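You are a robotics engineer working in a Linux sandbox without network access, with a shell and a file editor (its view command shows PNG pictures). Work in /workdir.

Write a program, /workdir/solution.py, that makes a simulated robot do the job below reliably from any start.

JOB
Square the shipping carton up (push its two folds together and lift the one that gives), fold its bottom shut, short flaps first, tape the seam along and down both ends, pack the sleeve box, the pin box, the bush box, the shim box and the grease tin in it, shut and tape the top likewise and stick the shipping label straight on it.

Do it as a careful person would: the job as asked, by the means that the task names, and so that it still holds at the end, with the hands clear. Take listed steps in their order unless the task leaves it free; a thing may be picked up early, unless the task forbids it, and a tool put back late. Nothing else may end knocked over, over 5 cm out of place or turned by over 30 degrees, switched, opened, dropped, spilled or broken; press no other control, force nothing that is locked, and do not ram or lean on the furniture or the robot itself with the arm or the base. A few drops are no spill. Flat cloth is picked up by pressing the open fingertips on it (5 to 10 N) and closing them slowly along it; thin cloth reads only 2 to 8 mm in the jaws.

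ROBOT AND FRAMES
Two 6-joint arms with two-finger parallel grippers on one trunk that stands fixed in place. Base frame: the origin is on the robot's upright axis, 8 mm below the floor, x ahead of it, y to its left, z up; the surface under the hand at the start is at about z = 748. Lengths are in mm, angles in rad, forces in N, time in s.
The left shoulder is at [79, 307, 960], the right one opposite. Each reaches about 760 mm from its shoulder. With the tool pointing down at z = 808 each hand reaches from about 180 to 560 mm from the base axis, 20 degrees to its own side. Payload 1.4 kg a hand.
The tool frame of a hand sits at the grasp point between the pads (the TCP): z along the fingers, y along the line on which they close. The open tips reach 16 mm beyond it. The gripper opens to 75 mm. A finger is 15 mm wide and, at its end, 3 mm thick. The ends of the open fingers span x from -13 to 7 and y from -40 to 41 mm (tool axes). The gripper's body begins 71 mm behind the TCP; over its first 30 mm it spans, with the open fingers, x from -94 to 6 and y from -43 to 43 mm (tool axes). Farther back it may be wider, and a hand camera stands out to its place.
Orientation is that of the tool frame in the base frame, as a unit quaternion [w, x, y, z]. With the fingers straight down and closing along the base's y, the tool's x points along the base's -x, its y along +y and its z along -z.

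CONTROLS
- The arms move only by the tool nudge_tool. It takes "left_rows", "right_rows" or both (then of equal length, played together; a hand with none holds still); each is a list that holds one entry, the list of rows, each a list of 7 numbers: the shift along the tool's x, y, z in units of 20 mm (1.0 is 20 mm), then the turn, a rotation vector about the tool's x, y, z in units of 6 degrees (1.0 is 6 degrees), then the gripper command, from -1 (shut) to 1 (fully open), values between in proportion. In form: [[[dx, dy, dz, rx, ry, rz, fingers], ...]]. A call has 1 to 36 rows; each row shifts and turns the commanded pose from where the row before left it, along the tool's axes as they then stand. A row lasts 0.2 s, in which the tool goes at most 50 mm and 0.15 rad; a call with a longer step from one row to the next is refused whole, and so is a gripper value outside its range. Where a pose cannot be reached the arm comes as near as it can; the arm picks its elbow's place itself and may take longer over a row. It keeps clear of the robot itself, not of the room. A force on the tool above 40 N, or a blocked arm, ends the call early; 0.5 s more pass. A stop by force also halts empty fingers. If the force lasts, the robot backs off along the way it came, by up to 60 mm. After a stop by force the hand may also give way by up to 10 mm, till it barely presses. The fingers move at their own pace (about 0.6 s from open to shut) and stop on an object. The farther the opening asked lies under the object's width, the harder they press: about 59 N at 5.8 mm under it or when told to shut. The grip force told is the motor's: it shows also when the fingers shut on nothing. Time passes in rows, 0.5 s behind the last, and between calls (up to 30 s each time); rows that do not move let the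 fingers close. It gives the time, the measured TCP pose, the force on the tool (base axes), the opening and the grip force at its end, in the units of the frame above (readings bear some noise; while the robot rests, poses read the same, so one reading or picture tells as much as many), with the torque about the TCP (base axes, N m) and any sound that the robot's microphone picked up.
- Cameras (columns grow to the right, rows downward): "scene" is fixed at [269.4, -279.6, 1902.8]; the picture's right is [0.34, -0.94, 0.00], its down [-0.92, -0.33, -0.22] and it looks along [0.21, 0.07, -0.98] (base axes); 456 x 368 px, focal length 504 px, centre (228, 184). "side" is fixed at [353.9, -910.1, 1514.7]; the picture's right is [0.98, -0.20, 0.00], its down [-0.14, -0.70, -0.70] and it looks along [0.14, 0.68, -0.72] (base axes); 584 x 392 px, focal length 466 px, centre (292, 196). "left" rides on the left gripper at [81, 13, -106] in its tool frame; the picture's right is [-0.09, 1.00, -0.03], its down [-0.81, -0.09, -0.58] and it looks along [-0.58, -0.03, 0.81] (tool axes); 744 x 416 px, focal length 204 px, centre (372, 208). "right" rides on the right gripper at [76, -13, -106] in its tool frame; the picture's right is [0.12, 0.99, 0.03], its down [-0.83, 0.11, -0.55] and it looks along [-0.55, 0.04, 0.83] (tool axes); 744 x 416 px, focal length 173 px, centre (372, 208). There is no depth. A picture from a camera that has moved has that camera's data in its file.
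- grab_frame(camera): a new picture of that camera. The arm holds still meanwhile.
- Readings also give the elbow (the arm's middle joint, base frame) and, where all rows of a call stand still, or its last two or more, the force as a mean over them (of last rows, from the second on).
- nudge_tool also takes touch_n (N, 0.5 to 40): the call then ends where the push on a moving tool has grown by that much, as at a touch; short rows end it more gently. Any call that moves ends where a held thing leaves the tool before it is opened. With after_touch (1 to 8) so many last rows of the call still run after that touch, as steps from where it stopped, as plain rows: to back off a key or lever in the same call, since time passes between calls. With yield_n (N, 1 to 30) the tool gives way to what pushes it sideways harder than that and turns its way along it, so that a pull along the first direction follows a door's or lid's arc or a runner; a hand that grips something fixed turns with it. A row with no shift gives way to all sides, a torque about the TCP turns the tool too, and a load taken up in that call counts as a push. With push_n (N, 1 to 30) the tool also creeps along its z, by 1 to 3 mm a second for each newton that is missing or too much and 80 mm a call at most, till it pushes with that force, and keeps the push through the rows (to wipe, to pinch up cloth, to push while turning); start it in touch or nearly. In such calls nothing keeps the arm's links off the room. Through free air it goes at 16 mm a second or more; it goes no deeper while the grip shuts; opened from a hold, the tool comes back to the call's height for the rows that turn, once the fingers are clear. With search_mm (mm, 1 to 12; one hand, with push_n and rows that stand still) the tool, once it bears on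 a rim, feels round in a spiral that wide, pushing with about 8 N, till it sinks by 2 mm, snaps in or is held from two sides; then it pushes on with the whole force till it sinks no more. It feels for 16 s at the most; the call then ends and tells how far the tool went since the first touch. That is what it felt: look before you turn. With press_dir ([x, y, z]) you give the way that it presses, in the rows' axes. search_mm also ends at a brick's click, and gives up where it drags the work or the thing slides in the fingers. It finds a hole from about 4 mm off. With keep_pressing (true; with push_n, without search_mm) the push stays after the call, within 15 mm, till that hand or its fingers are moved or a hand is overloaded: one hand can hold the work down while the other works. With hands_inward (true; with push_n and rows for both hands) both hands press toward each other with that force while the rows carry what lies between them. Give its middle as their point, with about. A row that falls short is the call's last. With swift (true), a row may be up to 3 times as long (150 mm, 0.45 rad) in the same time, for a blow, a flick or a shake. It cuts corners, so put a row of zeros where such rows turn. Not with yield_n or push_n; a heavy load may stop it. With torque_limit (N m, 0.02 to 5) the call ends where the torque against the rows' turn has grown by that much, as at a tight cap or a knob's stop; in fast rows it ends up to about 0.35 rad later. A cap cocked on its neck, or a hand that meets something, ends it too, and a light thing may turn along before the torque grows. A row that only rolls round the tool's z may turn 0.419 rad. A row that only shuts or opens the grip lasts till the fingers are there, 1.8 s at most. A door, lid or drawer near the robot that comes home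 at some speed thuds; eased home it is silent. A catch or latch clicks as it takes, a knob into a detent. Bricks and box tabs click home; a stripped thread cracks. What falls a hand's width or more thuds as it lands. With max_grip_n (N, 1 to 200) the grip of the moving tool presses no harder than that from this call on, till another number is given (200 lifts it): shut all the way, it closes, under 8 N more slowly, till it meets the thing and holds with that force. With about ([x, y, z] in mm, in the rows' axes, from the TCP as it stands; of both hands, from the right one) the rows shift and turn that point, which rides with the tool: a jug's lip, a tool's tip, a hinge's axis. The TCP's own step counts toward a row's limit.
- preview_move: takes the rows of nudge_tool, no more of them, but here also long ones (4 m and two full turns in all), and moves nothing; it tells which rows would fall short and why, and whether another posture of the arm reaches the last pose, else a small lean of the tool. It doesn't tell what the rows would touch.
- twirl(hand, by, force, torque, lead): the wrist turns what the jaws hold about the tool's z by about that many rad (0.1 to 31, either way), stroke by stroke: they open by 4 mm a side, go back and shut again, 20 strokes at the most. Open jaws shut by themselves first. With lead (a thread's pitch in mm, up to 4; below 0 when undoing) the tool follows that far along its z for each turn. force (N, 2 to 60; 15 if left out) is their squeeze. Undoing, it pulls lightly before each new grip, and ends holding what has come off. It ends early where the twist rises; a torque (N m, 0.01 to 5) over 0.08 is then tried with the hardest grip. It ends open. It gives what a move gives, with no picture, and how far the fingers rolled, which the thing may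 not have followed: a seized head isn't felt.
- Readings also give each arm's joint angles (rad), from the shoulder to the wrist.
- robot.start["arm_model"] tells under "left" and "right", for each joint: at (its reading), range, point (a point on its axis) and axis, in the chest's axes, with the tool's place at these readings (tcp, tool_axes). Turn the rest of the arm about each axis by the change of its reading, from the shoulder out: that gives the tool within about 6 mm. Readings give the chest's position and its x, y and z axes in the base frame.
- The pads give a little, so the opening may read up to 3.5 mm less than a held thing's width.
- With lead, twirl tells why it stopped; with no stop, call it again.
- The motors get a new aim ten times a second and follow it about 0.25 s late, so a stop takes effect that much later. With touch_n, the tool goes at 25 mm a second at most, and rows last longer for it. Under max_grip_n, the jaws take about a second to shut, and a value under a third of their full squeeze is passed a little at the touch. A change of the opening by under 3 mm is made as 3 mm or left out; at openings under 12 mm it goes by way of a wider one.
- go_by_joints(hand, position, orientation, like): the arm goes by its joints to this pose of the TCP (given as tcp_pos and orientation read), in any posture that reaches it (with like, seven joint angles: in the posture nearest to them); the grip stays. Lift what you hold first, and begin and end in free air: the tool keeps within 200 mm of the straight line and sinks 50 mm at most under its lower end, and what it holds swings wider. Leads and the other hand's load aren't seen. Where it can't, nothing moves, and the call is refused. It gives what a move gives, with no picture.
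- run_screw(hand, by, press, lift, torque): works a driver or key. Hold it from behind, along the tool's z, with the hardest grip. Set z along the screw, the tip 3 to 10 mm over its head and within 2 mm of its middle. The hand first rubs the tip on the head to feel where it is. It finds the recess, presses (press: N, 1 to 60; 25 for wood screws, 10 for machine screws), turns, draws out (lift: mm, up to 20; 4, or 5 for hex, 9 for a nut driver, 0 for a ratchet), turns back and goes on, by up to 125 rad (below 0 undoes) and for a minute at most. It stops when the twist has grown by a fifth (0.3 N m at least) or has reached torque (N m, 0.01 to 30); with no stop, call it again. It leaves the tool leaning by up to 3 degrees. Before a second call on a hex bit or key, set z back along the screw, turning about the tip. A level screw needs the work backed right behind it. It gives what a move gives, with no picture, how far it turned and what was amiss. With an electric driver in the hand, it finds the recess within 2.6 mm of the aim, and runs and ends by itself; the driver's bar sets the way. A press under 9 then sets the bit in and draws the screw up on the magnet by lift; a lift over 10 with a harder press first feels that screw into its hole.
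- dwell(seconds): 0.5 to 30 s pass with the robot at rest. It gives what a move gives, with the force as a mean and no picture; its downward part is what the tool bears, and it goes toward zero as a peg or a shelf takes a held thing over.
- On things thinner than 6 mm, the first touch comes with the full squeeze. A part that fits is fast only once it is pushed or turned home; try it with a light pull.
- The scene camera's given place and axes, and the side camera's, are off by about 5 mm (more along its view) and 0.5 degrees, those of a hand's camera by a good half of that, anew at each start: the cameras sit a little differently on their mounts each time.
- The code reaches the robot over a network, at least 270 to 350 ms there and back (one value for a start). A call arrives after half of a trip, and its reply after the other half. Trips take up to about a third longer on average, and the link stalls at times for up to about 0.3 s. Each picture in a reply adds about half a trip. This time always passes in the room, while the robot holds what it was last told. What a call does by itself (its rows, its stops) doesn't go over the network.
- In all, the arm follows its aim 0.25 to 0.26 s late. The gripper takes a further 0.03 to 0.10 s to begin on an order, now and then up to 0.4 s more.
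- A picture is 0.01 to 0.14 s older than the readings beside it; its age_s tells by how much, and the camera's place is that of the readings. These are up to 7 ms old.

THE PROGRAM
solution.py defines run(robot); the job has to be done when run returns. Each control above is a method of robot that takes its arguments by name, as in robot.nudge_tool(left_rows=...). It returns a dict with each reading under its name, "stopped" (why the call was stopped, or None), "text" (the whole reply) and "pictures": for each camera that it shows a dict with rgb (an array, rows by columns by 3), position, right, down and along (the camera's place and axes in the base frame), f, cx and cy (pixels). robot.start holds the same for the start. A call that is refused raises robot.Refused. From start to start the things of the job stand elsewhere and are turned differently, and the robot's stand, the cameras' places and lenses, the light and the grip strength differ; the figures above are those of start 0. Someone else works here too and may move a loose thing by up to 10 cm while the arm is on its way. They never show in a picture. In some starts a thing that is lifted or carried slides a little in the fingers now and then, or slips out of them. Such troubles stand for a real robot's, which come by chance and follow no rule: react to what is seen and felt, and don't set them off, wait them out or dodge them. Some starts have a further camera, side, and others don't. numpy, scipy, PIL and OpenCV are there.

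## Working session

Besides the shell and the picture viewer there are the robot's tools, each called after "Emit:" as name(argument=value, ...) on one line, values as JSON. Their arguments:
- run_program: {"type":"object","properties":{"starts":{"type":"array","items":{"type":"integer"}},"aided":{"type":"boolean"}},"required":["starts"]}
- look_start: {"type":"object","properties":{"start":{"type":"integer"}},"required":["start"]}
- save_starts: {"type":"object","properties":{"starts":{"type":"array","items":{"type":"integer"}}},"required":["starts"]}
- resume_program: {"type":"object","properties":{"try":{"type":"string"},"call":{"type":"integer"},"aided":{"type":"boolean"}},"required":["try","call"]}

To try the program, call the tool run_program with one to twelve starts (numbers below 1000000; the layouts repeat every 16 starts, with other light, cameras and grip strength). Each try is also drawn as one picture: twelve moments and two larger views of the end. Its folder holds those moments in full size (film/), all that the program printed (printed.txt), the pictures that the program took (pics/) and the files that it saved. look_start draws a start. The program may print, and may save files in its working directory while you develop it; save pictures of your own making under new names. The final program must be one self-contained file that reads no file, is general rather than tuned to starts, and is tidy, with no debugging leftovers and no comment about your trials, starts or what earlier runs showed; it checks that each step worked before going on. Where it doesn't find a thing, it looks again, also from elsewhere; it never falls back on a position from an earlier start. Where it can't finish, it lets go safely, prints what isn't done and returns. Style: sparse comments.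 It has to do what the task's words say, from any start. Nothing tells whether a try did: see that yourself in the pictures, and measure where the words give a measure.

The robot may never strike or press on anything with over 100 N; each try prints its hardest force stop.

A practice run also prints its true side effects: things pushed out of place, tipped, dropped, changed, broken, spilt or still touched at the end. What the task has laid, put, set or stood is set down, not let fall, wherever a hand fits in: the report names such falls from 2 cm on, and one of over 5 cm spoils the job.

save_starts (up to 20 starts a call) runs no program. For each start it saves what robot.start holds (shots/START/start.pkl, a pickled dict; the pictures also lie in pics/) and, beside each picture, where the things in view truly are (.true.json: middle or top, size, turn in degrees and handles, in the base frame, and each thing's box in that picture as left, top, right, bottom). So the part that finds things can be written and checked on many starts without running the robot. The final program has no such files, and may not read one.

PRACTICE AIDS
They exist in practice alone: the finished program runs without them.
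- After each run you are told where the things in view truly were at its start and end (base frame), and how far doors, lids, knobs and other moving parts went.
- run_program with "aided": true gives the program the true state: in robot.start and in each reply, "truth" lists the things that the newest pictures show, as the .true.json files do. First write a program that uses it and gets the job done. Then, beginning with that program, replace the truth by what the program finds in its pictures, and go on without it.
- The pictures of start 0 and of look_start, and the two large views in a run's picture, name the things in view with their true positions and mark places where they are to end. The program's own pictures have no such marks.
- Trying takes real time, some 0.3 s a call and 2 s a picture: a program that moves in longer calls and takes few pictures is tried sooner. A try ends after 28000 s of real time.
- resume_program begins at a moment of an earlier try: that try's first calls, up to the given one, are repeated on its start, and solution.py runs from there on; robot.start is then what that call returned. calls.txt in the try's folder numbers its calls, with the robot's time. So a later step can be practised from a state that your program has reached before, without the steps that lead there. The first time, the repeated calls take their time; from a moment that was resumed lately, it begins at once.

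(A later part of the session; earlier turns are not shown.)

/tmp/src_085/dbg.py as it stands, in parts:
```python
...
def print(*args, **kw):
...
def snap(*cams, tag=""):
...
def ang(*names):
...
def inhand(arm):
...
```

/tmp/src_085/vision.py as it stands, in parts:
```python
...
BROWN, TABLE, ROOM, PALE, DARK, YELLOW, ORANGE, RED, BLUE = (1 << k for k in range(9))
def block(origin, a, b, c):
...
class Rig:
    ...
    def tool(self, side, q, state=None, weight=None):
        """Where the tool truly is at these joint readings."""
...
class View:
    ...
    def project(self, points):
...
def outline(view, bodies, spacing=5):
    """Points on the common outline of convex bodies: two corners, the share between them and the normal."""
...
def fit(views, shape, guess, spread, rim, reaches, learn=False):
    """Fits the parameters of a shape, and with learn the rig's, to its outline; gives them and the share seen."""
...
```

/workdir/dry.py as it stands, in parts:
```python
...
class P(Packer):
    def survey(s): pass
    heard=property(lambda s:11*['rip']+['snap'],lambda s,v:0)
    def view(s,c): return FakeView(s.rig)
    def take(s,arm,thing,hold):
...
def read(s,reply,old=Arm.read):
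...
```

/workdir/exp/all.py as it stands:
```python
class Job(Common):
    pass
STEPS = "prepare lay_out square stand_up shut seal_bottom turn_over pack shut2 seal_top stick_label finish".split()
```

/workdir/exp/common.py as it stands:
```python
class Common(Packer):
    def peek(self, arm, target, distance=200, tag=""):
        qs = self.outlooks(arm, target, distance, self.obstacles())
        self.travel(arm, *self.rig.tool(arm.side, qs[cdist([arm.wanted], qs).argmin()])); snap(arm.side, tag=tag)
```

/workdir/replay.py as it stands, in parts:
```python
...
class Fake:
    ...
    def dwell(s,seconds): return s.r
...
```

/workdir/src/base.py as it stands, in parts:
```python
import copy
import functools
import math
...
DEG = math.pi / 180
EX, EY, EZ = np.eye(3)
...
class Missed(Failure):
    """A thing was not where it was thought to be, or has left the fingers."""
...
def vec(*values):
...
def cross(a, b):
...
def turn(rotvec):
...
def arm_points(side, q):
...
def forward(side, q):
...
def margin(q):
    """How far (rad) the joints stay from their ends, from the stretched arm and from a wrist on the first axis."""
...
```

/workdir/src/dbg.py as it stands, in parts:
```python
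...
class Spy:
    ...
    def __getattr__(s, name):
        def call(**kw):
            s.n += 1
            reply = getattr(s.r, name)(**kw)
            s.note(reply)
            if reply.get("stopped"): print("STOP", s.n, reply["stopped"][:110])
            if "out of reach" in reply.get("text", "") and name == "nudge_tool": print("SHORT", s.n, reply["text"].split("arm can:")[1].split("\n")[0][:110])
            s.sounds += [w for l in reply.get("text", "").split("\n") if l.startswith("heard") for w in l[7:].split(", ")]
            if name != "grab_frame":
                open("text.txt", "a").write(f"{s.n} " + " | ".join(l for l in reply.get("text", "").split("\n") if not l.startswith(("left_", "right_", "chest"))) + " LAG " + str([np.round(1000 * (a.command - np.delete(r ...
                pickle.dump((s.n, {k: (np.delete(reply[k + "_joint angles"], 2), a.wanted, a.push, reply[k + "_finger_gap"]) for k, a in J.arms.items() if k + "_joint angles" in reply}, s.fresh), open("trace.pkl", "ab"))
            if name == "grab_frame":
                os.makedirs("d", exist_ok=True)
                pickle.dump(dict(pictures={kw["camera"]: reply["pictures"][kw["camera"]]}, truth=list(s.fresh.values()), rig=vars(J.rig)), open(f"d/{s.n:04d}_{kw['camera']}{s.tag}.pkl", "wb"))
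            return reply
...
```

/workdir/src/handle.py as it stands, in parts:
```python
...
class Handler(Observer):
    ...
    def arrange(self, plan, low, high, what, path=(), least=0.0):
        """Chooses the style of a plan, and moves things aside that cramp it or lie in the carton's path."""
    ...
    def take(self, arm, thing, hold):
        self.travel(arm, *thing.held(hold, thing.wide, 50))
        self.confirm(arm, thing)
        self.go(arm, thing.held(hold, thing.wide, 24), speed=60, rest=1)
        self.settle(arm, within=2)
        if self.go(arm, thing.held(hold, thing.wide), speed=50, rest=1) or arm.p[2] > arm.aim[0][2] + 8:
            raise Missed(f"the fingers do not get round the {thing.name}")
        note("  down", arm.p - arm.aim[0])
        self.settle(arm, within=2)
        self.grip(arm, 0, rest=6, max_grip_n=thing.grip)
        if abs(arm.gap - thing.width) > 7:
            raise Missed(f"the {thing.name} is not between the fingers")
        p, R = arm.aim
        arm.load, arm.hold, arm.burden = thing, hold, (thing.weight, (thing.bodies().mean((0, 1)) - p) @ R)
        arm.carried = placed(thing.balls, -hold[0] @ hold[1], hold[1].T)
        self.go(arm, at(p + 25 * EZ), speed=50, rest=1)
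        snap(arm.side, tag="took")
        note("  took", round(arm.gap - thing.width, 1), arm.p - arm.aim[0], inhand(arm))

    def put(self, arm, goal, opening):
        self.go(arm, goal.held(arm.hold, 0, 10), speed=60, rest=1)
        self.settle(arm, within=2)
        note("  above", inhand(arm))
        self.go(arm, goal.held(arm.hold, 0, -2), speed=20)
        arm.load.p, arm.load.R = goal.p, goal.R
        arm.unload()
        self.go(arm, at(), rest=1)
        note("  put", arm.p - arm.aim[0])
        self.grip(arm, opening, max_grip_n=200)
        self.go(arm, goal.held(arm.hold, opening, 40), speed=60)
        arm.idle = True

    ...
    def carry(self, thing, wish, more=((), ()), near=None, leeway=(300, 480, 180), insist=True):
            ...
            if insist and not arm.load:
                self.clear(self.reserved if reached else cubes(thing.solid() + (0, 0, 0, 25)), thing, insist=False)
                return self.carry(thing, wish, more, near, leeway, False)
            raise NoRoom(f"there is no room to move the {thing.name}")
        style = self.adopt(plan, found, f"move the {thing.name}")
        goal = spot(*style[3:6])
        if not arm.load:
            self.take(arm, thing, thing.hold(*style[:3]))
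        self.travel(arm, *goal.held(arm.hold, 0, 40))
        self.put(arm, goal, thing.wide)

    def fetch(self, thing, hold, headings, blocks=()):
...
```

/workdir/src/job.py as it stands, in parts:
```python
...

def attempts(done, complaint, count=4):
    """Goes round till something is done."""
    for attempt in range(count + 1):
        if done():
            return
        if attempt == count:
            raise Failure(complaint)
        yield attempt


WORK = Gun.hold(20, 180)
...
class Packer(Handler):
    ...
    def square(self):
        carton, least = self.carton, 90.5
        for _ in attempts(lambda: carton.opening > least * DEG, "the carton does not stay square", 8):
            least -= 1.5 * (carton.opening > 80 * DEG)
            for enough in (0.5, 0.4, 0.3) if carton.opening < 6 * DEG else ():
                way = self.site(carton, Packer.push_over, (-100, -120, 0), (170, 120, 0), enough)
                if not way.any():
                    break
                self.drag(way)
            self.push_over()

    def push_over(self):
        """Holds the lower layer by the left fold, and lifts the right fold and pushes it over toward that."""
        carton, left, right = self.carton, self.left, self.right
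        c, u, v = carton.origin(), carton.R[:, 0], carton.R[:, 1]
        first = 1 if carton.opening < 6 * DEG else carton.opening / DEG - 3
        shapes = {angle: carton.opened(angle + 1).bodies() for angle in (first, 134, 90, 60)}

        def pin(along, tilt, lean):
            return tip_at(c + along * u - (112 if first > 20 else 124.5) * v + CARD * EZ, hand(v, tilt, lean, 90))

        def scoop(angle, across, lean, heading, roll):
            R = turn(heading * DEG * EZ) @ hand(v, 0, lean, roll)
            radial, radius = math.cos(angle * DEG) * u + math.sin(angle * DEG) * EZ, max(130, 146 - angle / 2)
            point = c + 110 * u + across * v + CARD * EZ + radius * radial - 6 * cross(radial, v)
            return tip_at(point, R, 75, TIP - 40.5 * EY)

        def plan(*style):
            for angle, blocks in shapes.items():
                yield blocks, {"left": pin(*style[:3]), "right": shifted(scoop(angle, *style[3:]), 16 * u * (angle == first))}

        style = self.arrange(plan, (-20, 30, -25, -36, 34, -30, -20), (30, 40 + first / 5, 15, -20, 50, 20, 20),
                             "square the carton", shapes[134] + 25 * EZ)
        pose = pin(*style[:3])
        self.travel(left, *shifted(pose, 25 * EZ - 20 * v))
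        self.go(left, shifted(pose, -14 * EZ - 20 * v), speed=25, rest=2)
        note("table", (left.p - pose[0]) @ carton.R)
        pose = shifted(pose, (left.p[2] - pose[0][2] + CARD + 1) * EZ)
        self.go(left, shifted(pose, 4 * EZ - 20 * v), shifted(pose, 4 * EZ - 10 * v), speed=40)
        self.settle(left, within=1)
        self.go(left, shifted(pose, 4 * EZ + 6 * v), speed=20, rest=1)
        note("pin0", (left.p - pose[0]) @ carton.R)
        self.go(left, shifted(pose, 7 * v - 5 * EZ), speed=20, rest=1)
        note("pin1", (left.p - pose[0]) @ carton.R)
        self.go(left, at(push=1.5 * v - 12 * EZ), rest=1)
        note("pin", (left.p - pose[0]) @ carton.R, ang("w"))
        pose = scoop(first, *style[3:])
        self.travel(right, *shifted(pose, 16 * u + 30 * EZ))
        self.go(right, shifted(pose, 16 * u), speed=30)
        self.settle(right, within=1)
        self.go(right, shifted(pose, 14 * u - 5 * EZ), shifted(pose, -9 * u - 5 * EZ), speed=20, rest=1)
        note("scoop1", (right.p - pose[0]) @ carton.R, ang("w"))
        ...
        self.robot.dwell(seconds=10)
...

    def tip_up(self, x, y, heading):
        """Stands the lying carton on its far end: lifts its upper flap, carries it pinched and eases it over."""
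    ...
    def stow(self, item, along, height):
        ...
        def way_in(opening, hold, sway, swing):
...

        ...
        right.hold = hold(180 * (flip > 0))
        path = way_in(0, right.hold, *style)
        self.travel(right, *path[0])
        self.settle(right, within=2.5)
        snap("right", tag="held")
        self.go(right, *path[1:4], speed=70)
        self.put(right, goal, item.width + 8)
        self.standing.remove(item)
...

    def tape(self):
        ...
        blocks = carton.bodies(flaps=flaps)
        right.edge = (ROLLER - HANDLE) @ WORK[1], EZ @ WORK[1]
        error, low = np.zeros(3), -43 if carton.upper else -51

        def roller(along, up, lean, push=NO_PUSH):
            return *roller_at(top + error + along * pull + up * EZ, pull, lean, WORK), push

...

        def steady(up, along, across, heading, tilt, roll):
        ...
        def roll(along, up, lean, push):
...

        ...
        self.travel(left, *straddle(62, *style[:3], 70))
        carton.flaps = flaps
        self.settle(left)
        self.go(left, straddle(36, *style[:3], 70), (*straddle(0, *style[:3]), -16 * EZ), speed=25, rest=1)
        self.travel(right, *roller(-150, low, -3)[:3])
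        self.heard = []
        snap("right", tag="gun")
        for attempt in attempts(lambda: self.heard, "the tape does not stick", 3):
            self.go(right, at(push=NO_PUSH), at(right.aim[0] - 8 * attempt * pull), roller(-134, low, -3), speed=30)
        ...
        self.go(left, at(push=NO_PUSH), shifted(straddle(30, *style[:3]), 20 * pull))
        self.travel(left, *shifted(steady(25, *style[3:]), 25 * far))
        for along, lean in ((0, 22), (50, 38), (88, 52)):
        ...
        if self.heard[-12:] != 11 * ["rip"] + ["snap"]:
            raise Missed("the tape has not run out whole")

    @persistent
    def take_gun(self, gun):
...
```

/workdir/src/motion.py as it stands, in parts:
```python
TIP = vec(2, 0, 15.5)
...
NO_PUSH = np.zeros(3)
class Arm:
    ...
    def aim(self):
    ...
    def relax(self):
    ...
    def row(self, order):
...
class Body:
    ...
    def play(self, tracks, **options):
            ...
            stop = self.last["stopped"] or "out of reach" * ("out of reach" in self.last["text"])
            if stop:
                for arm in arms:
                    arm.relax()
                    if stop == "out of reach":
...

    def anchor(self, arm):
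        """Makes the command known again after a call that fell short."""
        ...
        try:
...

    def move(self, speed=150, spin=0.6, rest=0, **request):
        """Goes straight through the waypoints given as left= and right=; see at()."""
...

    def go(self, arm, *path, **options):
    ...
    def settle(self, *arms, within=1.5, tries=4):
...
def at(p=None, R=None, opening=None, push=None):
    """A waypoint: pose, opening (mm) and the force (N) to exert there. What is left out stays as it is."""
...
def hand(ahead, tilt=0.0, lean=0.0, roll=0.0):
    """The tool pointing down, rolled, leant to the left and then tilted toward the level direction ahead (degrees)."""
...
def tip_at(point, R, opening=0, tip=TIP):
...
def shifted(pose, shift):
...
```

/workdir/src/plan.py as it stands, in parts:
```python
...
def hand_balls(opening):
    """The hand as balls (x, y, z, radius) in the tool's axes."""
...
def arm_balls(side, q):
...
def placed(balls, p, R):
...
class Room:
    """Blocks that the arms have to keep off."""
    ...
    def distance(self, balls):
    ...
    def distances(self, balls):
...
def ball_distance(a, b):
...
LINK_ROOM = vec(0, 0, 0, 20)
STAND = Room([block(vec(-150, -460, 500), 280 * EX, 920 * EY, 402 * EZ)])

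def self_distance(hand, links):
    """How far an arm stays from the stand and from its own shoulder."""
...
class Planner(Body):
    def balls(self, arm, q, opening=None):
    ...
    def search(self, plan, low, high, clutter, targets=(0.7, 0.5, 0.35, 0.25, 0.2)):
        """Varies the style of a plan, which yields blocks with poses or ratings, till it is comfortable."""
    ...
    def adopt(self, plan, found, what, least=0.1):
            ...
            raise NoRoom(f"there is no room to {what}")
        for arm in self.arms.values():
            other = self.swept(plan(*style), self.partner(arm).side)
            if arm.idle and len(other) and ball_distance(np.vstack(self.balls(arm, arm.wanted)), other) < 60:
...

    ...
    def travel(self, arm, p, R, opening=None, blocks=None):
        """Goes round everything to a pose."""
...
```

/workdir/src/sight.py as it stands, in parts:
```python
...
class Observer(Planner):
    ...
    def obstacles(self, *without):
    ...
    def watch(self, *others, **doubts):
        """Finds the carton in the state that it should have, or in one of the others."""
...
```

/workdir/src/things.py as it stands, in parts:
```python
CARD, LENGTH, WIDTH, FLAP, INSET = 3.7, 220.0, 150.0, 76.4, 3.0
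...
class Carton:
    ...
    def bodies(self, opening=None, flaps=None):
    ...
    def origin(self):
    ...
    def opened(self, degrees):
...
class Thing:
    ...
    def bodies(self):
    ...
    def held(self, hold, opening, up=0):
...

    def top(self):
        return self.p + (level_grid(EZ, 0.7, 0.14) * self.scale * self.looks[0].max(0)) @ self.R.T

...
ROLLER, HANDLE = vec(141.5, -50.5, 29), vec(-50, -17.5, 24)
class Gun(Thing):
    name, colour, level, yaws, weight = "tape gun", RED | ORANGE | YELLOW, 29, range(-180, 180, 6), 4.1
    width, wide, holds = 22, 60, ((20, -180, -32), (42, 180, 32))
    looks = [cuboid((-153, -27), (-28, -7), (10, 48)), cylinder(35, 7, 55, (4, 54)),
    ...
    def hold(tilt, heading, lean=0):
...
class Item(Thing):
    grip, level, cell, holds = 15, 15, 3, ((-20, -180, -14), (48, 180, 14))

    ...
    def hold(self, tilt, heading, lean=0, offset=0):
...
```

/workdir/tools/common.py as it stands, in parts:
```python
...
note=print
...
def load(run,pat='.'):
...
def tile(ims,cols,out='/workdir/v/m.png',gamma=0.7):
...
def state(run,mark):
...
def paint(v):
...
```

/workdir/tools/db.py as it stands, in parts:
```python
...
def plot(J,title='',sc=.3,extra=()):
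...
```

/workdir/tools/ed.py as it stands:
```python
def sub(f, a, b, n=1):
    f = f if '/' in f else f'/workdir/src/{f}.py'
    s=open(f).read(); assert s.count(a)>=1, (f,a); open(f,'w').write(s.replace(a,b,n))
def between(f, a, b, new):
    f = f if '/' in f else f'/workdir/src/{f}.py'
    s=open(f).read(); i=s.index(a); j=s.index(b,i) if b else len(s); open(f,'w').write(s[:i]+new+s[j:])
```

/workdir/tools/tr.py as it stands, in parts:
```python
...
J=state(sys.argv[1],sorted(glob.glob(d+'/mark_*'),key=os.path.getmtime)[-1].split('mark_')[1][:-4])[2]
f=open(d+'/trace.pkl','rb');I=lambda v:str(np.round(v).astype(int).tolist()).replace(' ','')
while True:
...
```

```bash
cd /workdir && cat > tools/inh.py <<'EOF'
exec(open('/workdir/tools/common.py').read())
ims=[]
for run,pat in (('86:32','0283|0307|0316'),('86:34','right_took|gun')):
    for v in load(run,pat):
        if 'took' in v.file and run=='86:34' and 222<int(v.file[:4])<529: continue
        p,R=v.rig.tool('right',v.joints);g=Gun();hold=WORK
        def shape(x):
            R2=R@turn(x[2]*EY)@hold[1].T;p2=p+R@(x[0],0,x[1])-R2@hold[0]-v.rig.table*EZ
            return [p2+b@R2.T for b in g.looks]
        x,seen=fit([v],shape,(0,0,0),(6,6,.1),(g.colour,TABLE|ROOM|PALE),(25,18,12,7,4,3))
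        print(run,v.file,x/(1,1,DEG),round(seen,2))
        o=v.rgb.copy();b=[k+v.rig.table*EZ for k in shape(x)]
        for q in v.project(between(np.vstack(b),outline(v,b))): cv2.circle(o,tuple(np.round(q).astype(int)),1,(0,0,255),-1)
        ims+=[o[:300,180:520][::-1,::-1],paint(v)[:300,180:520][::-1,::-1]]
tile([cv2.resize(i.astype(np.float32),None,fx=.65,fy=.65) for i in ims],6)
EOF
OMP_NUM_THREADS=1 python3 tools/inh.py
```

```text
86:32 0283_right_took [ 4.6 -3.3  0.3] 0.45
86:32 0307_right_took [-0.2 -2.  -0.8] 0.45
86:32 0316_right_gun [-0.6 -0.9 -1.3] 0.68
86:34 0174_right_took [ 1.1 -1.6 -1. ] 0.57
86:34 0183_right_gun [ 0.8 -0.4 -0.4] 0.68
86:34 0212_right_gun [ 1.1 -1.1 -0.7] 0.53
86:34 0556_right_took [ 0.6 -2.1 -2. ] 0.67
86:34 0564_right_gun [ 0.4 -0.2 -0.9] 0.71
86:34 0592_right_gun [ 0.3 -0.  -0.5] 0.53
```

View /workdir/v/m.png

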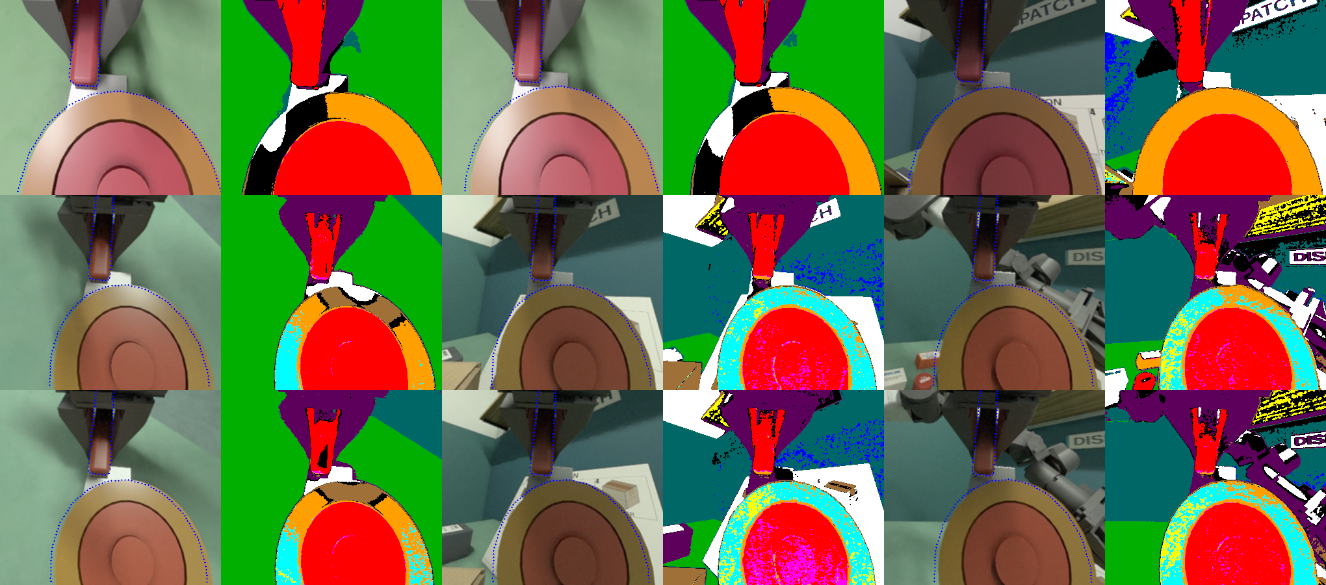

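```bash
cd /workdir && tools/tr.py 86:32 338 346 inside; grep -h "meet the robot" runs/*/text.txt | cut -c1-10 | wc -l; cat > /tmp/a.py <<'EOF'
exec(open('/workdir/tools/common.py').read())
for d in sorted(glob.glob('/workdir/runs/*/trace.pkl')):
    bad=[int(l.split()[0]) for l in open(d.replace('trace.pkl','text.txt')) if "robot's body" in l]
    f=open(d,'rb')
    while bad:
        try: n,arms,tr=pickle.load(f)
        except EOFError: break
        if n in bad:
            for s,(q,w,*_) in arms.items():
                p,R=forward(s,q);h=placed(hand_balls(50),p,R);l=arm_balls(s,q)
                print(d[14:26],n,s,np.round(q,2).tolist(),[x.round().tolist() for x in arm_points(s,q)],p,round(STAND.distance(h)),round(STAND.distance(l[7:-1])),h[h[:,0].argmin()])
EOF
python3 /tmp/a.py
```

```text
338 l[362,-100,1115] lag[-14,9,117] g50.4 r[279,-316,1011] lag[-2,-3,7] g59.8 inside:[411,-216,914] -31/
340 l[341,-98,1073] lag[51,30,185] g50.4 r[279,-316,1011] lag[-2,-3,7] g59.8 inside:[411,-216,914] -31/
341 l[342,-96,1075] lag[1,2,2] g50.4 r[279,-316,1011] lag[-2,-3,7] g59.8 inside:[411,-216,914] -31/
342 l[342,-96,1075] lag[1,2,2] g50.4 r[266,-432,1004] lag[-4,-2,4] g59.8 inside:[411,-216,914] -31/
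343 l[302,-134,950] lag[13,-6,62] g50.4 r[266,-432,1004] lag[-4,-2,4] g59.8 inside:[411,-216,914] -31/
344 l[303,-133,951] lag[0,1,1] g50.4 r[266,-432,1004] lag[-4,-2,4] g59.8 inside:[411,-216,914] -31/
345 l[302,-133,948] lag[13,-6,60] g50.4 r[266,-432,1004] lag[-4,-2,4] g59.8 inside:[411,-216,914] -31/
346 l[303,-134,950] lag[1,0,2] g50.4 r[266,-432,1004] lag[-4,-2,4] g59.8 inside:[411,-216,914] -31/
42
086_start32/ 343 left [1.31, 0.39, 2.26, -1.01, 2.32, 0.27] [[65.0, 281.0, 960.0], [91.0, 185.0, 1205.0], [135.0, 22.0, 1017.0], [154.0, -50.0, 1013.0]] [ 288.3 -145.1  962. ] 16 78 [ 138.6  -39.7 1013.4   33. ]
086_start32/ 343 right [-0.57, -0.11, 1.82, 1.28, 1.57, -0.11] [[77.0, -311.0, 960.0], [52.0, -295.0, 1222.0], [263.0, -430.0, 1248.0], [273.0, -436.0, 1175.0]] [ 255.1 -430.7 1003.6] 139 303 [ 155.4 -395.2 1109.2   20. ]
086_start32/ 345 left [1.31, 0.39, 2.26, -1.02, 2.32, 0.27] [[65.0, 281.0, 960.0], [91.0, 184.0, 1204.0], [135.0, 22.0, 1016.0], [154.0, -49.0, 1011.0]] [ 288.2 -144.7  960.3] 16 77 [ 138.5  -39.5 1012.1   33. ]
086_start32/ 345 right [-0.57, -0.11, 1.82, 1.28, 1.57, -0.11] [[77.0, -311.0, 960.0], [52.0, -295.0, 1222.0], [263.0, -430.0, 1248.0], [273.0, -436.0, 1175.0]] [ 255.1 -430.7 1003.6] 139 303 [ 155.4 -395.2 1109.2   20. ]
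```

```bash
cd /workdir && cat > exp/probe.py <<'EOF'
class Job(Common):
    def probe(self):
        chance, out = np.random.default_rng(1), []
        while len(out) < 160:
            arm = self.left if len(out) % 4 else self.right
            q = chance.uniform((-0.5, -0.5, 0.6, -1.4, 0.2, -1.9), (1.6, 1.6, 2.9, 1.4, 2.9, 1.9))
            h, l = self.balls(arm, q, 50)
            b = np.vstack([h, l[7:-1]])
            if margin(q) < 0.1 or b[:, 2].min() < 760 or np.hypot(b[:, 0], b[:, 1] * (1 if len(out) % 2 else 0.3)).min() > 125 or forward(arm.side, q)[0][2] > 1100 or forward(arm.side, q)[0][0] < 170: continue
            qs = np.linspace(arm.joints, q, 37)
            rows = []
            for a, c in zip(qs, qs[1:]):
                arm.command = a; rows.append(arm.row(np.r_[c, 50]))
            try: t = self.robot.r.preview_move(**{arm.side + "_rows": [rows]})["text"]
            except Exception as e: t = "ERR " + str(e)
            out.append((arm.side, qs, t))
        pickle.dump(out, open("probe.pkl", "wb"))
        for o in out[:3]: print(o[2][:400])
STEPS = ["probe"]
EOF
./build.py exp/probe.py
```

```text
(no output)
```

Emit:
run_program(starts=[32], aided=true)

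```text
start 32: the program ran to its end; ended at 58 s after 160 calls; force stops 0; side effects: none; picture: runs/087_start32/film.png
truly, at the start (base frame, mm): shipping carton middle [536.0, -312.0, 749.0], turned -112.0 degrees; sleeve box middle [539.0, -131.0, 762.0], turned 173.0 degrees; shipping carton inside top [496.0, -296.0, 826.0], turned -112.0 degrees; pin box middle [407.0, 14.0, 762.0], turned -2.0 degrees; bush box middle [411.0, 147.0, 764.0], turned 132.0 degrees; shim box middle [615.0, 108.0, 761.0], turned -66.0 degrees; grease tin middle [473.0, -54.0, 762.0], turned -70.0 degrees; shipping label middle [618.0, -21.0, 823.0], turned -89.0 degrees; shipping carton front bottom flap middle [455.0, -280.0, 749.0], turned to 0.0 degrees (shut 90.0, open 0.0); shipping carton left bottom flap middle [472.0, -249.0, 756.0], turned to 0.0 degrees (shut 90.0, open 0.0); shipping carton back bottom flap middle [400.0, -419.0, 758.0], turned to 0.0 degrees (shut 90.0, open 0.0); shipping carton right bottom flap middle [391.0, -453.0, 752.0], turned to -0.0 degrees (shut 90.0, open 0.0); shipping carton left wall middle [549.0, -279.0, 756.0], turned to 2.0 degrees (shut 90.0, open 0.0); shipping carton back wall middle [480.0, -451.0, 758.0], turned to 178.0 degrees (shut 90.0, open 0.0); shipping carton right wall middle [467.0, -484.0, 752.0], turned to 2.0 degrees (shut 90.0, open 0.0); shipping carton left top flap middle [625.0, -310.0, 756.0], turned to 0.0 degrees (shut 90.0, open 0.0)
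truly, at the end (base frame, mm): shipping carton middle [536.0, -312.0, 749.0], turned -112.0 degrees; sleeve box middle [539.0, -131.0, 762.0], turned 173.0 degrees; shipping carton inside top [496.0, -296.0, 826.0], turned -112.0 degrees; pin box middle [407.0, 14.0, 762.0], turned -2.0 degrees; bush box middle [411.0, 147.0, 764.0], turned 132.0 degrees; shim box middle [615.0, 108.0, 761.0], turned -66.0 degrees; grease tin middle [473.0, -54.0, 762.0], turned -70.0 degrees; shipping label middle [618.0, -21.0, 823.0], turned -89.0 degrees; shipping carton front bottom flap middle [455.0, -280.0, 749.0], turned to 0.0 degrees (shut 90.0, open 0.0); shipping carton left bottom flap middle [472.0, -249.0, 756.0], turned to 0.0 degrees (shut 90.0, open 0.0); shipping carton back bottom flap middle [400.0, -419.0, 758.0], turned to 0.0 degrees (shut 90.0, open 0.0); shipping carton right bottom flap middle [391.0, -453.0, 752.0], turned to -0.0 degrees (shut 90.0, open 0.0); shipping carton left wall middle [549.0, -279.0, 756.0], turned to 2.0 degrees (shut 90.0, open 0.0); shipping carton back wall middle [480.0, -451.0, 758.0], turned to 178.0 degrees (shut 90.0, open 0.0); shipping carton right wall middle [467.0, -484.0, 752.0], turned to 2.0 degrees (shut 90.0, open 0.0); shipping carton left top flap middle [625.0, -310.0, 756.0], turned to 0.0 degrees (shut 90.0, open 0.0)
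truly, parts that move: shipping carton front bottom flap turns from 90 (shut) to 0 (open) degrees: 0 at the start, 0 to 0 on the way, 0 at the end; shipping carton left bottom flap turns from 90 (shut) to 0 (open) degrees: 0 at the start, 0 to 0 on the way, 0 at the end; shipping carton back bottom flap turns from 90 (shut) to 0 (open) degrees: 0 at the start, 0 to 0 on the way, 0 at the end; shipping carton right bottom flap turns from 90 (shut) to 0 (open) degrees: -0 at the start, -0 to -0 on the way, -0 at the end; shipping carton left wall turns from 90 (shut) to 0 (open) degrees: 2 at the start, 2 to 2 on the way, 2 at the end; shipping carton back wall turns from 90 (shut) to 0 (open) degrees: 178 at the start, 178 to 178 on the way, 178 at the end; shipping carton right wall turns from 90 (shut) to 0 (open) degrees: 2 at the start, 2 to 2 on the way, 2 at the end; shipping carton left top flap turns from 90 (shut) to 0 (open) degrees: 0 at the start, 0 to 0 on the way, 0 at the end
```

```bash
cd /workdir && ./lg | cut -c1-400
```

```text
#### 087_start32
every row is in reach
left hand would fall short: row 35, 36 (row 35: the arm would meet the robot's body; short by 25.0 mm and 0.07 rad; no clear posture reaches the last pose from here)
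left hand would fall short: row 30, 31, 32, 33, 34, 35, 36 (row 30: the arm would meet the robot's body; short by 14.0 mm and 0.07 rad; no clear posture reaches the last pose from here)
== probe call 0 t 0 
```

```bash
cd /workdir && cat > /tmp/a.py <<'EOF'
exec(open('/workdir/tools/common.py').read())
from scipy.optimize import minimize
D=pickle.load(open('runs/087_start32/probe.pkl','rb'))
def B(s,q):
    p,R=forward(s,q);return np.vstack([placed(hand_balls(50),p,R),arm_balls(s,q)[1:-1]])
hit,free=[],[]
for s,qs,t in D:
    m=re.search(r"\(row (\d+): ([^;]*);",t)
    if not m: free+= [(s,q) for q in qs[20::2]];continue
    k=int(m[1]);free+=[(s,q) for q in qs[max(0,k-4):k]]
    if "body" in m[2]: hit.append((s,qs[k]))
print(len(hit),len(free))
def sd(s,q):
    p,R=forward(s,q);return self_distance(placed(hand_balls(50),p,R),arm_balls(s,q))
miss=[(s,q) for s,q in hit if sd(s,q)>0]
print(len(miss))
n=len(hand_balls(50))
for s,q in miss:
    b=B(s,q);d=np.hypot(b[:,0],b[:,1])-b[:,3];i=d.argmin();print(s[0],round(sd(s,q)),i-n,b[i].round(),round(d[i]),end=' | ')
print()
F=np.array([B(*a) for a in free])
for name,part in (('hand',F[:,:n]),('link',F[:,n:])):
    b=part.reshape(-1,4)
    print(name,[(z,round((np.hypot(c[:,0],c[:,1])-c[:,3]).min())) for z in range(900,1200,25) for c in [b[(b[:,2]>z)&(b[:,2]<z+25)]] if len(c)])
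EOF
python3 /tmp/a.py
```

```text
47 1110
18
l 13 8 [ 111.   31. 1154.   36.] 79 | l 9 -2 [162. -20. 797.  20.] 144 | l 10 7 [ 165.   77. 1177.   36.] 146 | l 16 5 [ 139.  226. 1209.   46.] 219 | l 18 5 [ 175.  190. 1184.   46.] 212 | l 4 5 [ 147.   77. 1107.   46.] 121 | r 15 -8 [ 202. -132.  983.   33.] 208 | l 4 5 [ 146.  102. 1137.   46.] 132 | l 15 -31 [164. -22. 899.  14.] 151 | l 2 -8 [118.  26. 960.  33.] 87 | l 17 -2 [172.  39. 848.  20.] 156 | l 37 5 [ 149.  201. 1198.   46.] 205 | l 9 7 [ 131.   36. 1160.   36.] 100 | r 16 -2 [169. -88. 861.  20.] 171 | l 2 9 [ 169.   76. 1136.   36.] 150 | l 22 5 [ 182.  185. 1179.   46.] 214 | l 15 -8 [185.  70. 960.  33.] 165 | l 1 -2 [157. 173. 852.  20.] 213 | 
hand [(900, 18), (925, 26), (950, 29), (975, 36), (1000, 58), (1025, 40), (1050, 40), (1075, 65), (1100, 42), (1125, 52), (1150, 90), (1175, 94)]
link [(900, 112), (925, 41), (950, 69), (975, 35), (1000, 34), (1025, 35), (1050, 31), (1075, 34), (1100, 43), (1125, 28), (1150, 22), (1175, 34)]
```

```bash
cd /workdir && cat >> /tmp/a.py <<'EOF'
print('---')
for s,q in miss:
    b=B(s,q);d=STAND.distances(b);d[n:n+6]=99;i=d.argmin();p,R=forward(s,q);print(s[0],i-n,b[i].round().astype(int).tolist(),round(d[i]),R[0].round(1).tolist(),round(ball_distance(b[:n],arm_balls(s,q)[[0,1,2,3,4,-1]])),end=' | ')
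d=np.array([STAND.distances(b) for b in F]);print();print(np.sort(d[:,n-2:n].min(1))[:25].round(),np.sort(d[:,:n-2].min(1))[:25].round())
EOF
python3 /tmp/a.py | sed -n '/---/,$p'
```

```text
---
l -31 [160, -140, 873, 14] 16 [0.6, 0.4, 0.7] 223 | l -2 [162, -20, 797, 20] 12 [-0.6, 0.1, 0.8] 189 | l -2 [163, -119, 842, 20] 13 [-0.8, 0.1, 0.6] 239 | l -34 [164, 249, 911, 16] 19 [-0.3, 1.0, -0.1] 9 | l -38 [174, 219, 887, 16] 28 [-0.5, 0.8, -0.1] 10 | l -2 [157, 19, 845, 20] 7 [-0.7, 0.2, 0.7] 166 | r -65 [167, -222, 884, 16] 21 [-0.4, -0.9, 0.1] 7 | l -8 [177, -4, 897, 33] 14 [0.5, 0.7, 0.5] 131 | l -31 [164, -22, 899, 14] 20 [0.7, 0.7, 0.2] 157 | l -30 [151, -60, 895, 14] 7 [0.8, -0.1, 0.6] 173 | l -1 [170, 67, 848, 20] 20 [-0.8, -0.0, 0.6] 191 | l -31 [184, 140, 851, 14] 40 [0.4, 0.9, -0.0] 109 | l -1 [162, -126, 802, 20] 12 [-0.4, -0.0, 0.9] 259 | r -2 [169, -88, 861, 20] 19 [-0.6, 0.4, 0.7] 126 | l -31 [149, 76, 885, 14] 5 [0.3, 1.0, 0.1] 88 | l -34 [171, 250, 894, 16] 25 [-0.1, 1.0, -0.1] 22 | l -2 [168, 164, 847, 20] 18 [-0.5, 0.1, 0.8] 101 | l -1 [154, 196, 867, 20] 4 [-0.8, -0.1, 0.6] 84 | 
[-52. -49. -47. -43. -43. -41. -40. -40. -36. -35. -35. -35. -29. -28. -27. -25. -24. -23. -23. -22. -22. -20. -20. -18. -16.] [-28. -28. -26. -25. -23. -23. -22. -21. -21. -20. -19. -18. -18. -17. -16. -16. -16. -16. -14. -13. -13. -11. -11. -11. -11.]
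```

```bash
cd /workdir && cat >> /tmp/a.py <<'EOF'
print('+++')
import matplotlib;matplotlib.use('Agg');import matplotlib.pyplot as plt
fig,ax=plt.subplots(1,2,figsize=(12,5))
for b,dd in zip(F,d):
    i=dd[:n].argmin()
    if dd[i]<30:
        for a,k in zip(ax,(2,1)): a.plot(b[i,0]-b[i,3],b[i,k],'g.' if i<n-2 else 'g+')
for s,q in hit:
    b=B(s,q);i=STAND.distances(b)[:n].argmin()
    for a,k in zip(ax,(2,1)): a.plot(b[i,0]-b[i,3],b[i,k],'r.' if i<n-2 else 'r+')
plt.savefig('v/m.png',dpi=75)
EOF
python3 /tmp/a.py 2>&1| sed -n '/+++/,$p'
```

```text
+++
Traceback (most recent call last):
  File "/tmp/a.py", line 30, in <module>
    import matplotlib;matplotlib.use('Agg');import matplotlib.pyplot as plt
    ^^^^^^^^^^^^^^^^^
ModuleNotFoundError: No module named 'matplotlib'
```

```bash
cd /workdir && sed -i '/^import matplotlib/,$d' /tmp/a.py && cat >> /tmp/a.py <<'EOF'
im=np.full((420,1000,3),255,np.uint8)
def pl(b,i,c):
    x=b[i,0]-b[i,3]
    for o,y in ((0,1100-b[i,2]),(500,210-b[i,1]/3)): cv2.drawMarker(im,(int(o+2*x),int(y)),c,cv2.MARKER_CROSS if i>=n-2 else cv2.MARKER_SQUARE if -11<=i-n<-7 else cv2.MARKER_DIAMOND,7)
for b,dd in zip(F,d):
    i=dd[:n].argmin()
    if dd[i]<30: pl(b,i,(0,160,0))
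for s,q in hit:
    b=B(s,q);pl(b,STAND.distances(b)[:n].argmin(),(0,0,255))
for o in (0,500): cv2.line(im,(o+260,0),(o+260,420),(0,0,0))
cv2.line(im,(0,198),(500,198),(0,0,0));cv2.imwrite('v/m.png',im)
EOF
python3 /tmp/a.py >/dev/null
```

```text
(no output)
```

View /workdir/v/m.png

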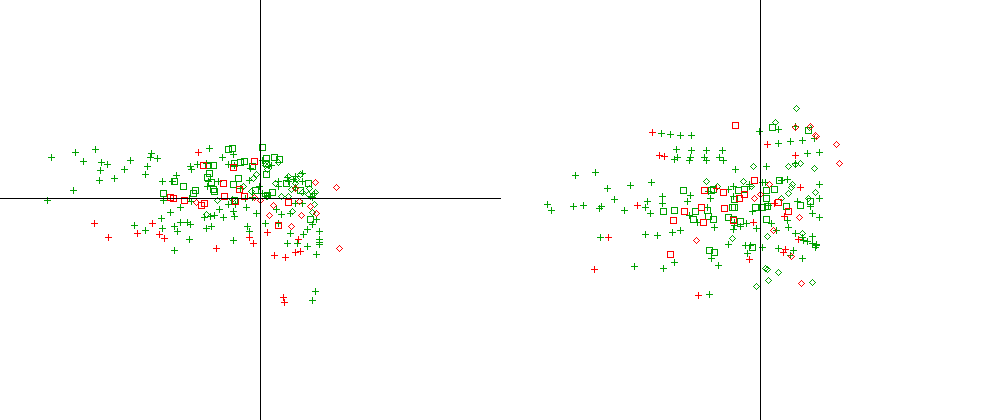

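```bash
cd /workdir && sed -i '/^print(len(miss))/,$d' /tmp/a.py && cat >> /tmp/a.py <<'EOF'
n=len(hand_balls(50))
hit=[(s,q) for s,q in hit if ball_distance(B(s,q)[:n],arm_balls(s,q)[[0,1,2,3,4,-1]])>25]
def PR(L): z=[forward(*a) for a in L];return np.array([a[0] for a in z]),np.array([a[1] for a in z]),np.array([STAND.distance(arm_balls(*a)[7:-1]) for a in L])
H,F=PR(hit),PR(free)
print(np.sort(H[2]).round(),np.sort(F[2])[:10].round())
g=np.array([(i,j,k) for i in np.linspace(0,1,9) for j in (0,.25,.5,.75,1) for k in (0,.25,.5,.75,1) if sum(v in(0,1) for v in (i,j,k))>1])
def dist(x,D):
    pts=vec(x[0],x[2],x[4])+g*vec(x[1]-x[0],x[3]-x[2],x[5]-x[4]);w=D[0][:,None]+np.einsum('nij,kj->nki',D[1],pts)
    b=np.stack([w[...,0]-x[6],w[...,2]-x[7]]);return (np.linalg.norm(np.maximum(b,0),axis=0)+np.minimum(b.max(0),0)).min(1)-x[8]
F=[f[dist([-110,120,-70,70,-220,-40,160,920,30],F)<0] for f in F]
cost=lambda x:np.log1p(np.maximum(dist(x,H),0)**2/9).sum()+np.log1p(np.minimum(dist(x,F),0)**2/9).sum()
for x0 in ([-97,105,-46,46,-190,-70,120,860,5],[-97,10,-46,46,-190,-70,130,890,10],[-97,105,-46,46,-140,-70,130,820,15]):
    r=minimize(cost,x0,method='Powell',options=dict(maxfev=2500));print(r.x,round(r.fun,1),np.sort(dist(r.x,H))[-8:],np.sort(dist(r.x,F))[:8])
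EOF
OMP_NUM_THREADS=1 python3 /tmp/a.py
```

```text
47 1110
[-30. -20. -12.  -7.  -6.  -2.   5.   8.   8.  16.  16.  16.  17.  18.  23.  30.  32.  34.  39.  43.  46.  50.  51.  57.  61.  61.  62.  63.  68.  72.  76.  77.  81.  88.  89.  94. 102. 104. 108.] [-21.  -8.  -8.  -4.  -4.  -3.  -0.   5.   5.   5.]
[ -98.5   59.6  -57.7   54.9 -163.6   22.5  166.   860.1  -24.1] 70.1 [16.6 21.2 29.4 29.7 30.3 32.9 34.8 50.5] [-12.7 -10.4  -7.6  -7.4  -5.4  -4.3  -3.2  -2.1]
[ -74.9   36.8   15.6  -25.5 -157.    -3.7  183.7  894.6  -26.3] 71.4 [21.1 23.1 27.  28.  28.4 37.9 38.6 41.1] [-13.2  -7.8  -6.8  -5.7  -5.5  -3.3  -2.9  -2.2]
[ -89.1   99.1  -21.6   32.  -114.8  -89.4  156.1  822.8   17. ] 75.8 [34.9 46.1 47.7 48.  63.4 68.9 69.2 87.8] [-10.4  -5.4  -5.1  -1.3  -1.1  -0.6  -0.6  -0.5]
```

```bash
cd /workdir && python3 - <<'EOF'
exec(open('/workdir/tools/ed.py').read())
sub('plan','STAND = Room([block(vec(-150, -460, 500), 280 * EX, 920 * EY, 402 * EZ)])','STAND = Room([block(vec(-150, -460, 500), deep * EX, 920 * EY, high * EZ) for deep, high in ((280, 402), (297, 350))])')
between('motion','            if stop:\n                for arm in arms:','            for arm in self.arms.values():\n                if arm.load and','''            if stop:
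                self.anchor()
''')
between('motion','    def anchor(self, arm):','    def move(self','''    def anchor(self):
        """Makes the commands known again after a call that was cut short."""
        for arm in self.arms.values():
            arm.relax()
            p, R = forward(arm.side, arm.command)
            with contextlib.suppress(self.robot.Refused):
                arm.read(self.robot.go_by_joints(hand=arm.side, position=p.tolist(), like=np.insert(arm.command, 2, 0).tolist(),
                                                 orientation=np.roll(Rotation.from_matrix(R).as_quat(), 1).tolist()))

''')
sub('base','import copy\n','import contextlib\nimport copy\n')
between('job','    def push_over(self):','    def tip_up','''    def push_over(self):
        """Holds the lower layer by the left fold, and lifts the right fold and pushes it over toward that."""
        carton, left, right = self.carton, self.left, self.right
        c, u, v, flat = carton.origin(), carton.R[:, 0], carton.R[:, 1], carton.opening < 8 * DEG
        first, last = max(1, carton.opening / DEG - 3), 80 if flat else 146
        shapes = {angle: carton.opened(angle + 1).bodies() for angle in (first, 134, 90, 60)}

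        def pin(along, tilt, lean):
            return tip_at(c + along * u - max(108, 125 - first / 2) * v + CARD * EZ, hand(v, tilt, lean, 90))

        def scoop(angle, across, lean, heading, roll):
            R = turn(heading * DEG * EZ) @ hand(v, 0, lean, roll)
            radial, radius = math.cos(angle * DEG) * u + math.sin(angle * DEG) * EZ, max(130, 146 - angle / 2)
            point = c + 110 * u + across * v + CARD * EZ + radius * radial - 6 * cross(radial, v)
            return tip_at(point, R, 75, TIP - 40.5 * EY)

        def plan(*style):
            for angle, blocks in shapes.items():
                yield blocks, {"left": pin(*style[:3]), "right": shifted(scoop(angle, *style[3:]), 16 * u * (angle == first))}

        def arc(start, end):
            return [scoop(angle, *style[3:]) for angle in np.linspace(start, end, 2 + int(abs(end - start) / 10))[1:]]

        style = self.arrange(plan, (12 if flat else -20, 30, -25, -36, 34, -30, -20), (30, 36 + first / 3, 10, -20, 50, 20, 20),
                             "square the carton", shapes[134] + 25 * EZ)
        reached = first
        if self.pin_down(pin(*style[:3]), v, flat):
            pose, pinned = scoop(first, *style[3:]), left.p[2]
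            self.travel(right, *shifted(pose, 16 * u + 30 * EZ if flat else 40 * u))
            self.go(right, shifted(pose, 16 * u), speed=30)
            self.settle(right, within=1)
            self.go(right, shifted(pose, 14 * u - 5 * EZ), shifted(pose, -9 * u - 5 * EZ), speed=20, rest=1)
            note("scoop1", (right.p - pose[0]) @ carton.R, ang("w"))
            while reached < last and -2.5 < left.p[2] - pinned < 4:
                start, reached = reached, min(last, reached + 7 + reached / 3)
                self.go(right, *arc(start, reached), speed=min(70, 20 + reached))
                note("  ", round(reached), round(left.p[2] - pinned, 1), (right.p - right.aim[0]) @ carton.R, ang("w"))
            self.robot.dwell(seconds=2 if flat else 10)
            start, reached = reached, max(first, 0.75 * reached - 19)
            self.go(right, *arc(start, reached), speed=70)
            self.go(right, shifted(scoop(reached, *style[3:]), 45 * u), speed=25)
        self.go(left, at(push=NO_PUSH), at(left.aim[0] + 25 * EZ - (30 if reached > 8 else 5) * v))
        left.idle = right.idle = True
        vars(carton).update(vars(carton.opened(reached + 1)))
        self.watch(*map(carton.opened, (2, 25, 55, 85)), opening=0.15)

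    def pin_down(self, pose, inward, flat):
        """Presses the left fingertips on the lower flap; of a flat carton only a rim stands out, which is felt for."""
        left = self.left

        def press(pose):
            self.go(left, pose, speed=20, rest=1)
            touch = left.p[2]
            self.go(left, at(push=1.5 * inward - 12 * EZ), rest=2)
            note("  pin", touch - pose[0][2], left.p - pose[0], ang("w"))
            return touch, left.p[2]

        self.travel(left, *shifted(pose, 25 * EZ - 25 * inward))
        if not flat:
            self.go(left, shifted(pose, 8 * EZ - 5 * inward), speed=40)
            self.settle(left)
            press(shifted(pose, -5 * EZ))
            return True
        touch, table = press(shifted(pose, -12 * EZ - 20 * inward))
        pose = shifted(pose, (touch + CARD + 4.5 - pose[0][2]) * EZ)
        for _ in range(4):
            self.go(left, at(push=NO_PUSH), at(left.aim[0] + 16 * EZ), shifted(pose, -20 * inward), shifted(pose, -8 * inward), speed=40)
            self.settle(left, within=1)
            self.go(left, shifted(pose, 6 * inward), speed=20, rest=1)
            note("pin0", (left.p - pose[0]) @ self.carton.R)
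            step = press(shifted(pose, 7 * inward - 9 * EZ))[1] - table
            note("step", round(step, 1))
            if 1.8 < step < 5.5:
                return True
            pose = shifted(pose, np.clip(CARD - step, -1.5, 1) * EZ + 4 * inward)
        return False

''')
sub('job','if carton.opening < 6 * DEG else ()','if carton.opening < 8 * DEG else ()')
sub('job','"the carton does not stay square", 8)','"the carton does not stay square", 10)')
# in-hand
sub('things','''    def top(self):''','''    def seat(self, view, p, R, hold):
        """How the thing sits between the fingers of the tool at this pose."""
        def slid(x):
            axes = hold[1] @ turn(x[2] * EY)
            return hold[0] + axes @ (x[0], 0, x[1]), axes

        def shape(x):
            point, axes = slid(x)
            return [p - view.rig.table * EZ + (self.scale * body - point) @ axes @ R.T for body in self.looks]

        x, seen = fit([view], shape, (0, 0, 0), (6, 6, 0.1), (self.colour, self.ground | ROOM | PALE), (25, 18, 12, 7, 4, 3))
        note("  seat", x / (1, 1, DEG), round(seen, 2))
        return slid(x) if seen > 0.25 and (np.abs(x) > (3, 4, self.play)).any() else hold

    def top(self):''')
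sub('things','''    width, wide, holds = 22, 60,''','''    width, wide, play, holds = 22, 60, 2.5 * DEG,''')
sub('things','''    grip, level, cell, holds = 15, 15, 3,''','''    grip, level, cell, play, holds = 15, 15, 3, 6 * DEG,''')
sub('handle','''    def put(self, arm, goal, opening):
        self.go(arm, goal.held(arm.hold, 0, 10), speed=60, rest=1)
        self.settle(arm, within=2)
        note("  above", inhand(arm))
''','''    def check_hold(self, arm):
        arm.hold = arm.load.seat(self.view(arm.side), arm.p, arm.R, arm.hold)

    def put(self, arm, goal, opening):
        self.go(arm, goal.held(arm.hold, 0, 10), speed=60, rest=1)
        self.settle(arm, within=2)
''')
sub('handle','''        self.travel(arm, *goal.held(arm.hold, 0, 40))
''','''        self.travel(arm, *goal.held(arm.hold, 0, 40))
        self.check_hold(arm)
''')
sub('handle','''        snap(arm.side, tag="took")\n''','')
sub('job','''        path = way_in(0, right.hold, *style)
        self.travel(right, *path[0])
        self.settle(right, within=2.5)
        snap("right", tag="held")
        self.go(right, *path[1:4], speed=70)
''','''        self.travel(right, *way_in(0, right.hold, *style)[0])
        self.check_hold(right)
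        self.settle(right, within=2.5)
        self.go(right, *way_in(0, right.hold, *style)[:4], speed=70)
''')
EOF
cat > tools/inh.py <<'EOF'
exec(open('/workdir/tools/common.py').read())
for run in ('86:34',):
    J=state(run,'prepare')[2];sh,tin,sl,pin,bu=J.items
    for v,it,h in zip(load(run,'held'),(sl,pin,tin,bu,sh),((15.9,180,0,-1),(22.4,0,0,.1),(-1.6,0,0,0),(9.1,0,0,-.9),(30,0,0,-.2))):
        p,R=v.rig.tool('right',v.joints);hold=it.hold(*h);print(it.name)
        it.seat(v,p,R,hold)
        for d,a in ((8,0),(-6,10)): it.seat(v,p,R,(hold[0]+d*hold[1][:,0],hold[1]@turn(a*DEG*EY)))
EOF
OMP_NUM_THREADS=1 python3 tools/inh.py | paste - - - -
```

```text
sleeve box	  seat [2.3 0.1 0.3] 0.86	  seat [-5.5  0.1  0.3] 0.86	  seat [ 8.2  0.1 -9.6] 0.88
pin box	  seat [-1.9  4.2 -2.2] 0.6	  seat [-8.1 -0.7  0.7] 0.58	  seat [ 5.4  0.1 -9.7] 0.57
grease tin	  seat [0.1 3.4 0. ] 0.58	  seat [-8.5  3.8  0.9] 0.57	  seat [ 2.2  5.  -2.7] 0.67
bush box	  seat [ 2.3 -0.   1.4] 0.62	  seat [-4.8 -0.4  0.9] 0.63	  seat [ 3.6  0.7 -2.7] 0.55
shim box	  seat [3.8 1.1 0.6] 0.78	  seat [-3.8  0.7  0.7] 0.78	  seat [ 9.6  1.7 -8.2] 0.68
```

```bash
cd /workdir && python3 - <<'EOF'
exec(open('/workdir/tools/ed.py').read())
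sub('job','''        right.edge = (ROLLER - HANDLE) @ WORK[1], EZ @ WORK[1]
''','''        around = [*blocks, *self.obstacles(carton)]
        right.edge = roller_edge(right.hold)
''')
sub('job','''def attempts(''','''def roller_edge(hold):
    return (ROLLER - hold[0]) @ hold[1], EZ @ hold[1]


def attempts(''')
sub('job','pull, lean, WORK), push','pull, lean, right.hold), push')
sub('job','''        carton.flaps = flaps
        self.settle(left)''','''        self.settle(left)''')
sub('job','''        self.travel(right, *roller(-150, low, -3)[:3])
        self.heard = []
        snap("right", tag="gun")
''','''        self.travel(right, *roller(-150, low, -3)[:3], around)
        self.check_hold(right)
        self.heard, right.edge = [], roller_edge(right.hold)
''')
sub('job','self.travel(left, *shifted(steady(25, *style[3:]), 25 * far))','self.travel(left, *shifted(steady(25, *style[3:]), 25 * far), around)')
sub('job','''        snap("right", tag="gun")
''','')
sub('job','''            raise Missed("the tape has not run out whole")
''','''            raise Missed("the tape has not run out whole")
        carton.flaps = flaps
''')
sub('./dry.py',"    def survey(s): pass\n","    def survey(s): pass\n    def pin_down(s,*a): return super().pin_down(*a[:2],False)\n")
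EOF
for l in 1 5 9 13; do echo $l; done | OMP_NUM_THREADS=1 xargs -P2 -I{} ./dry.py {} --to=square | cut -c1-200; ./build.py exp/all.py 86:33 lay_out
```

```text
1 BU site[43.1 -0.   0. ]0.71 sli TA squ squ6 65c 157s cpu10
5 site[-18.2 -37.2   0.8]0.6 site[66.8 -0.6  0. ]0.67 sli squ squ3 46c 122s cpu14
9 GR SL site[-52.6  19.5   0. ]0.69 TA sli squ squ 79c 196s cpu9
13 PI BU site[122.1  42.4   0. ]0.54 sli squ squ6 68c 182s cpu10
resume try 086_start33 call 72
```

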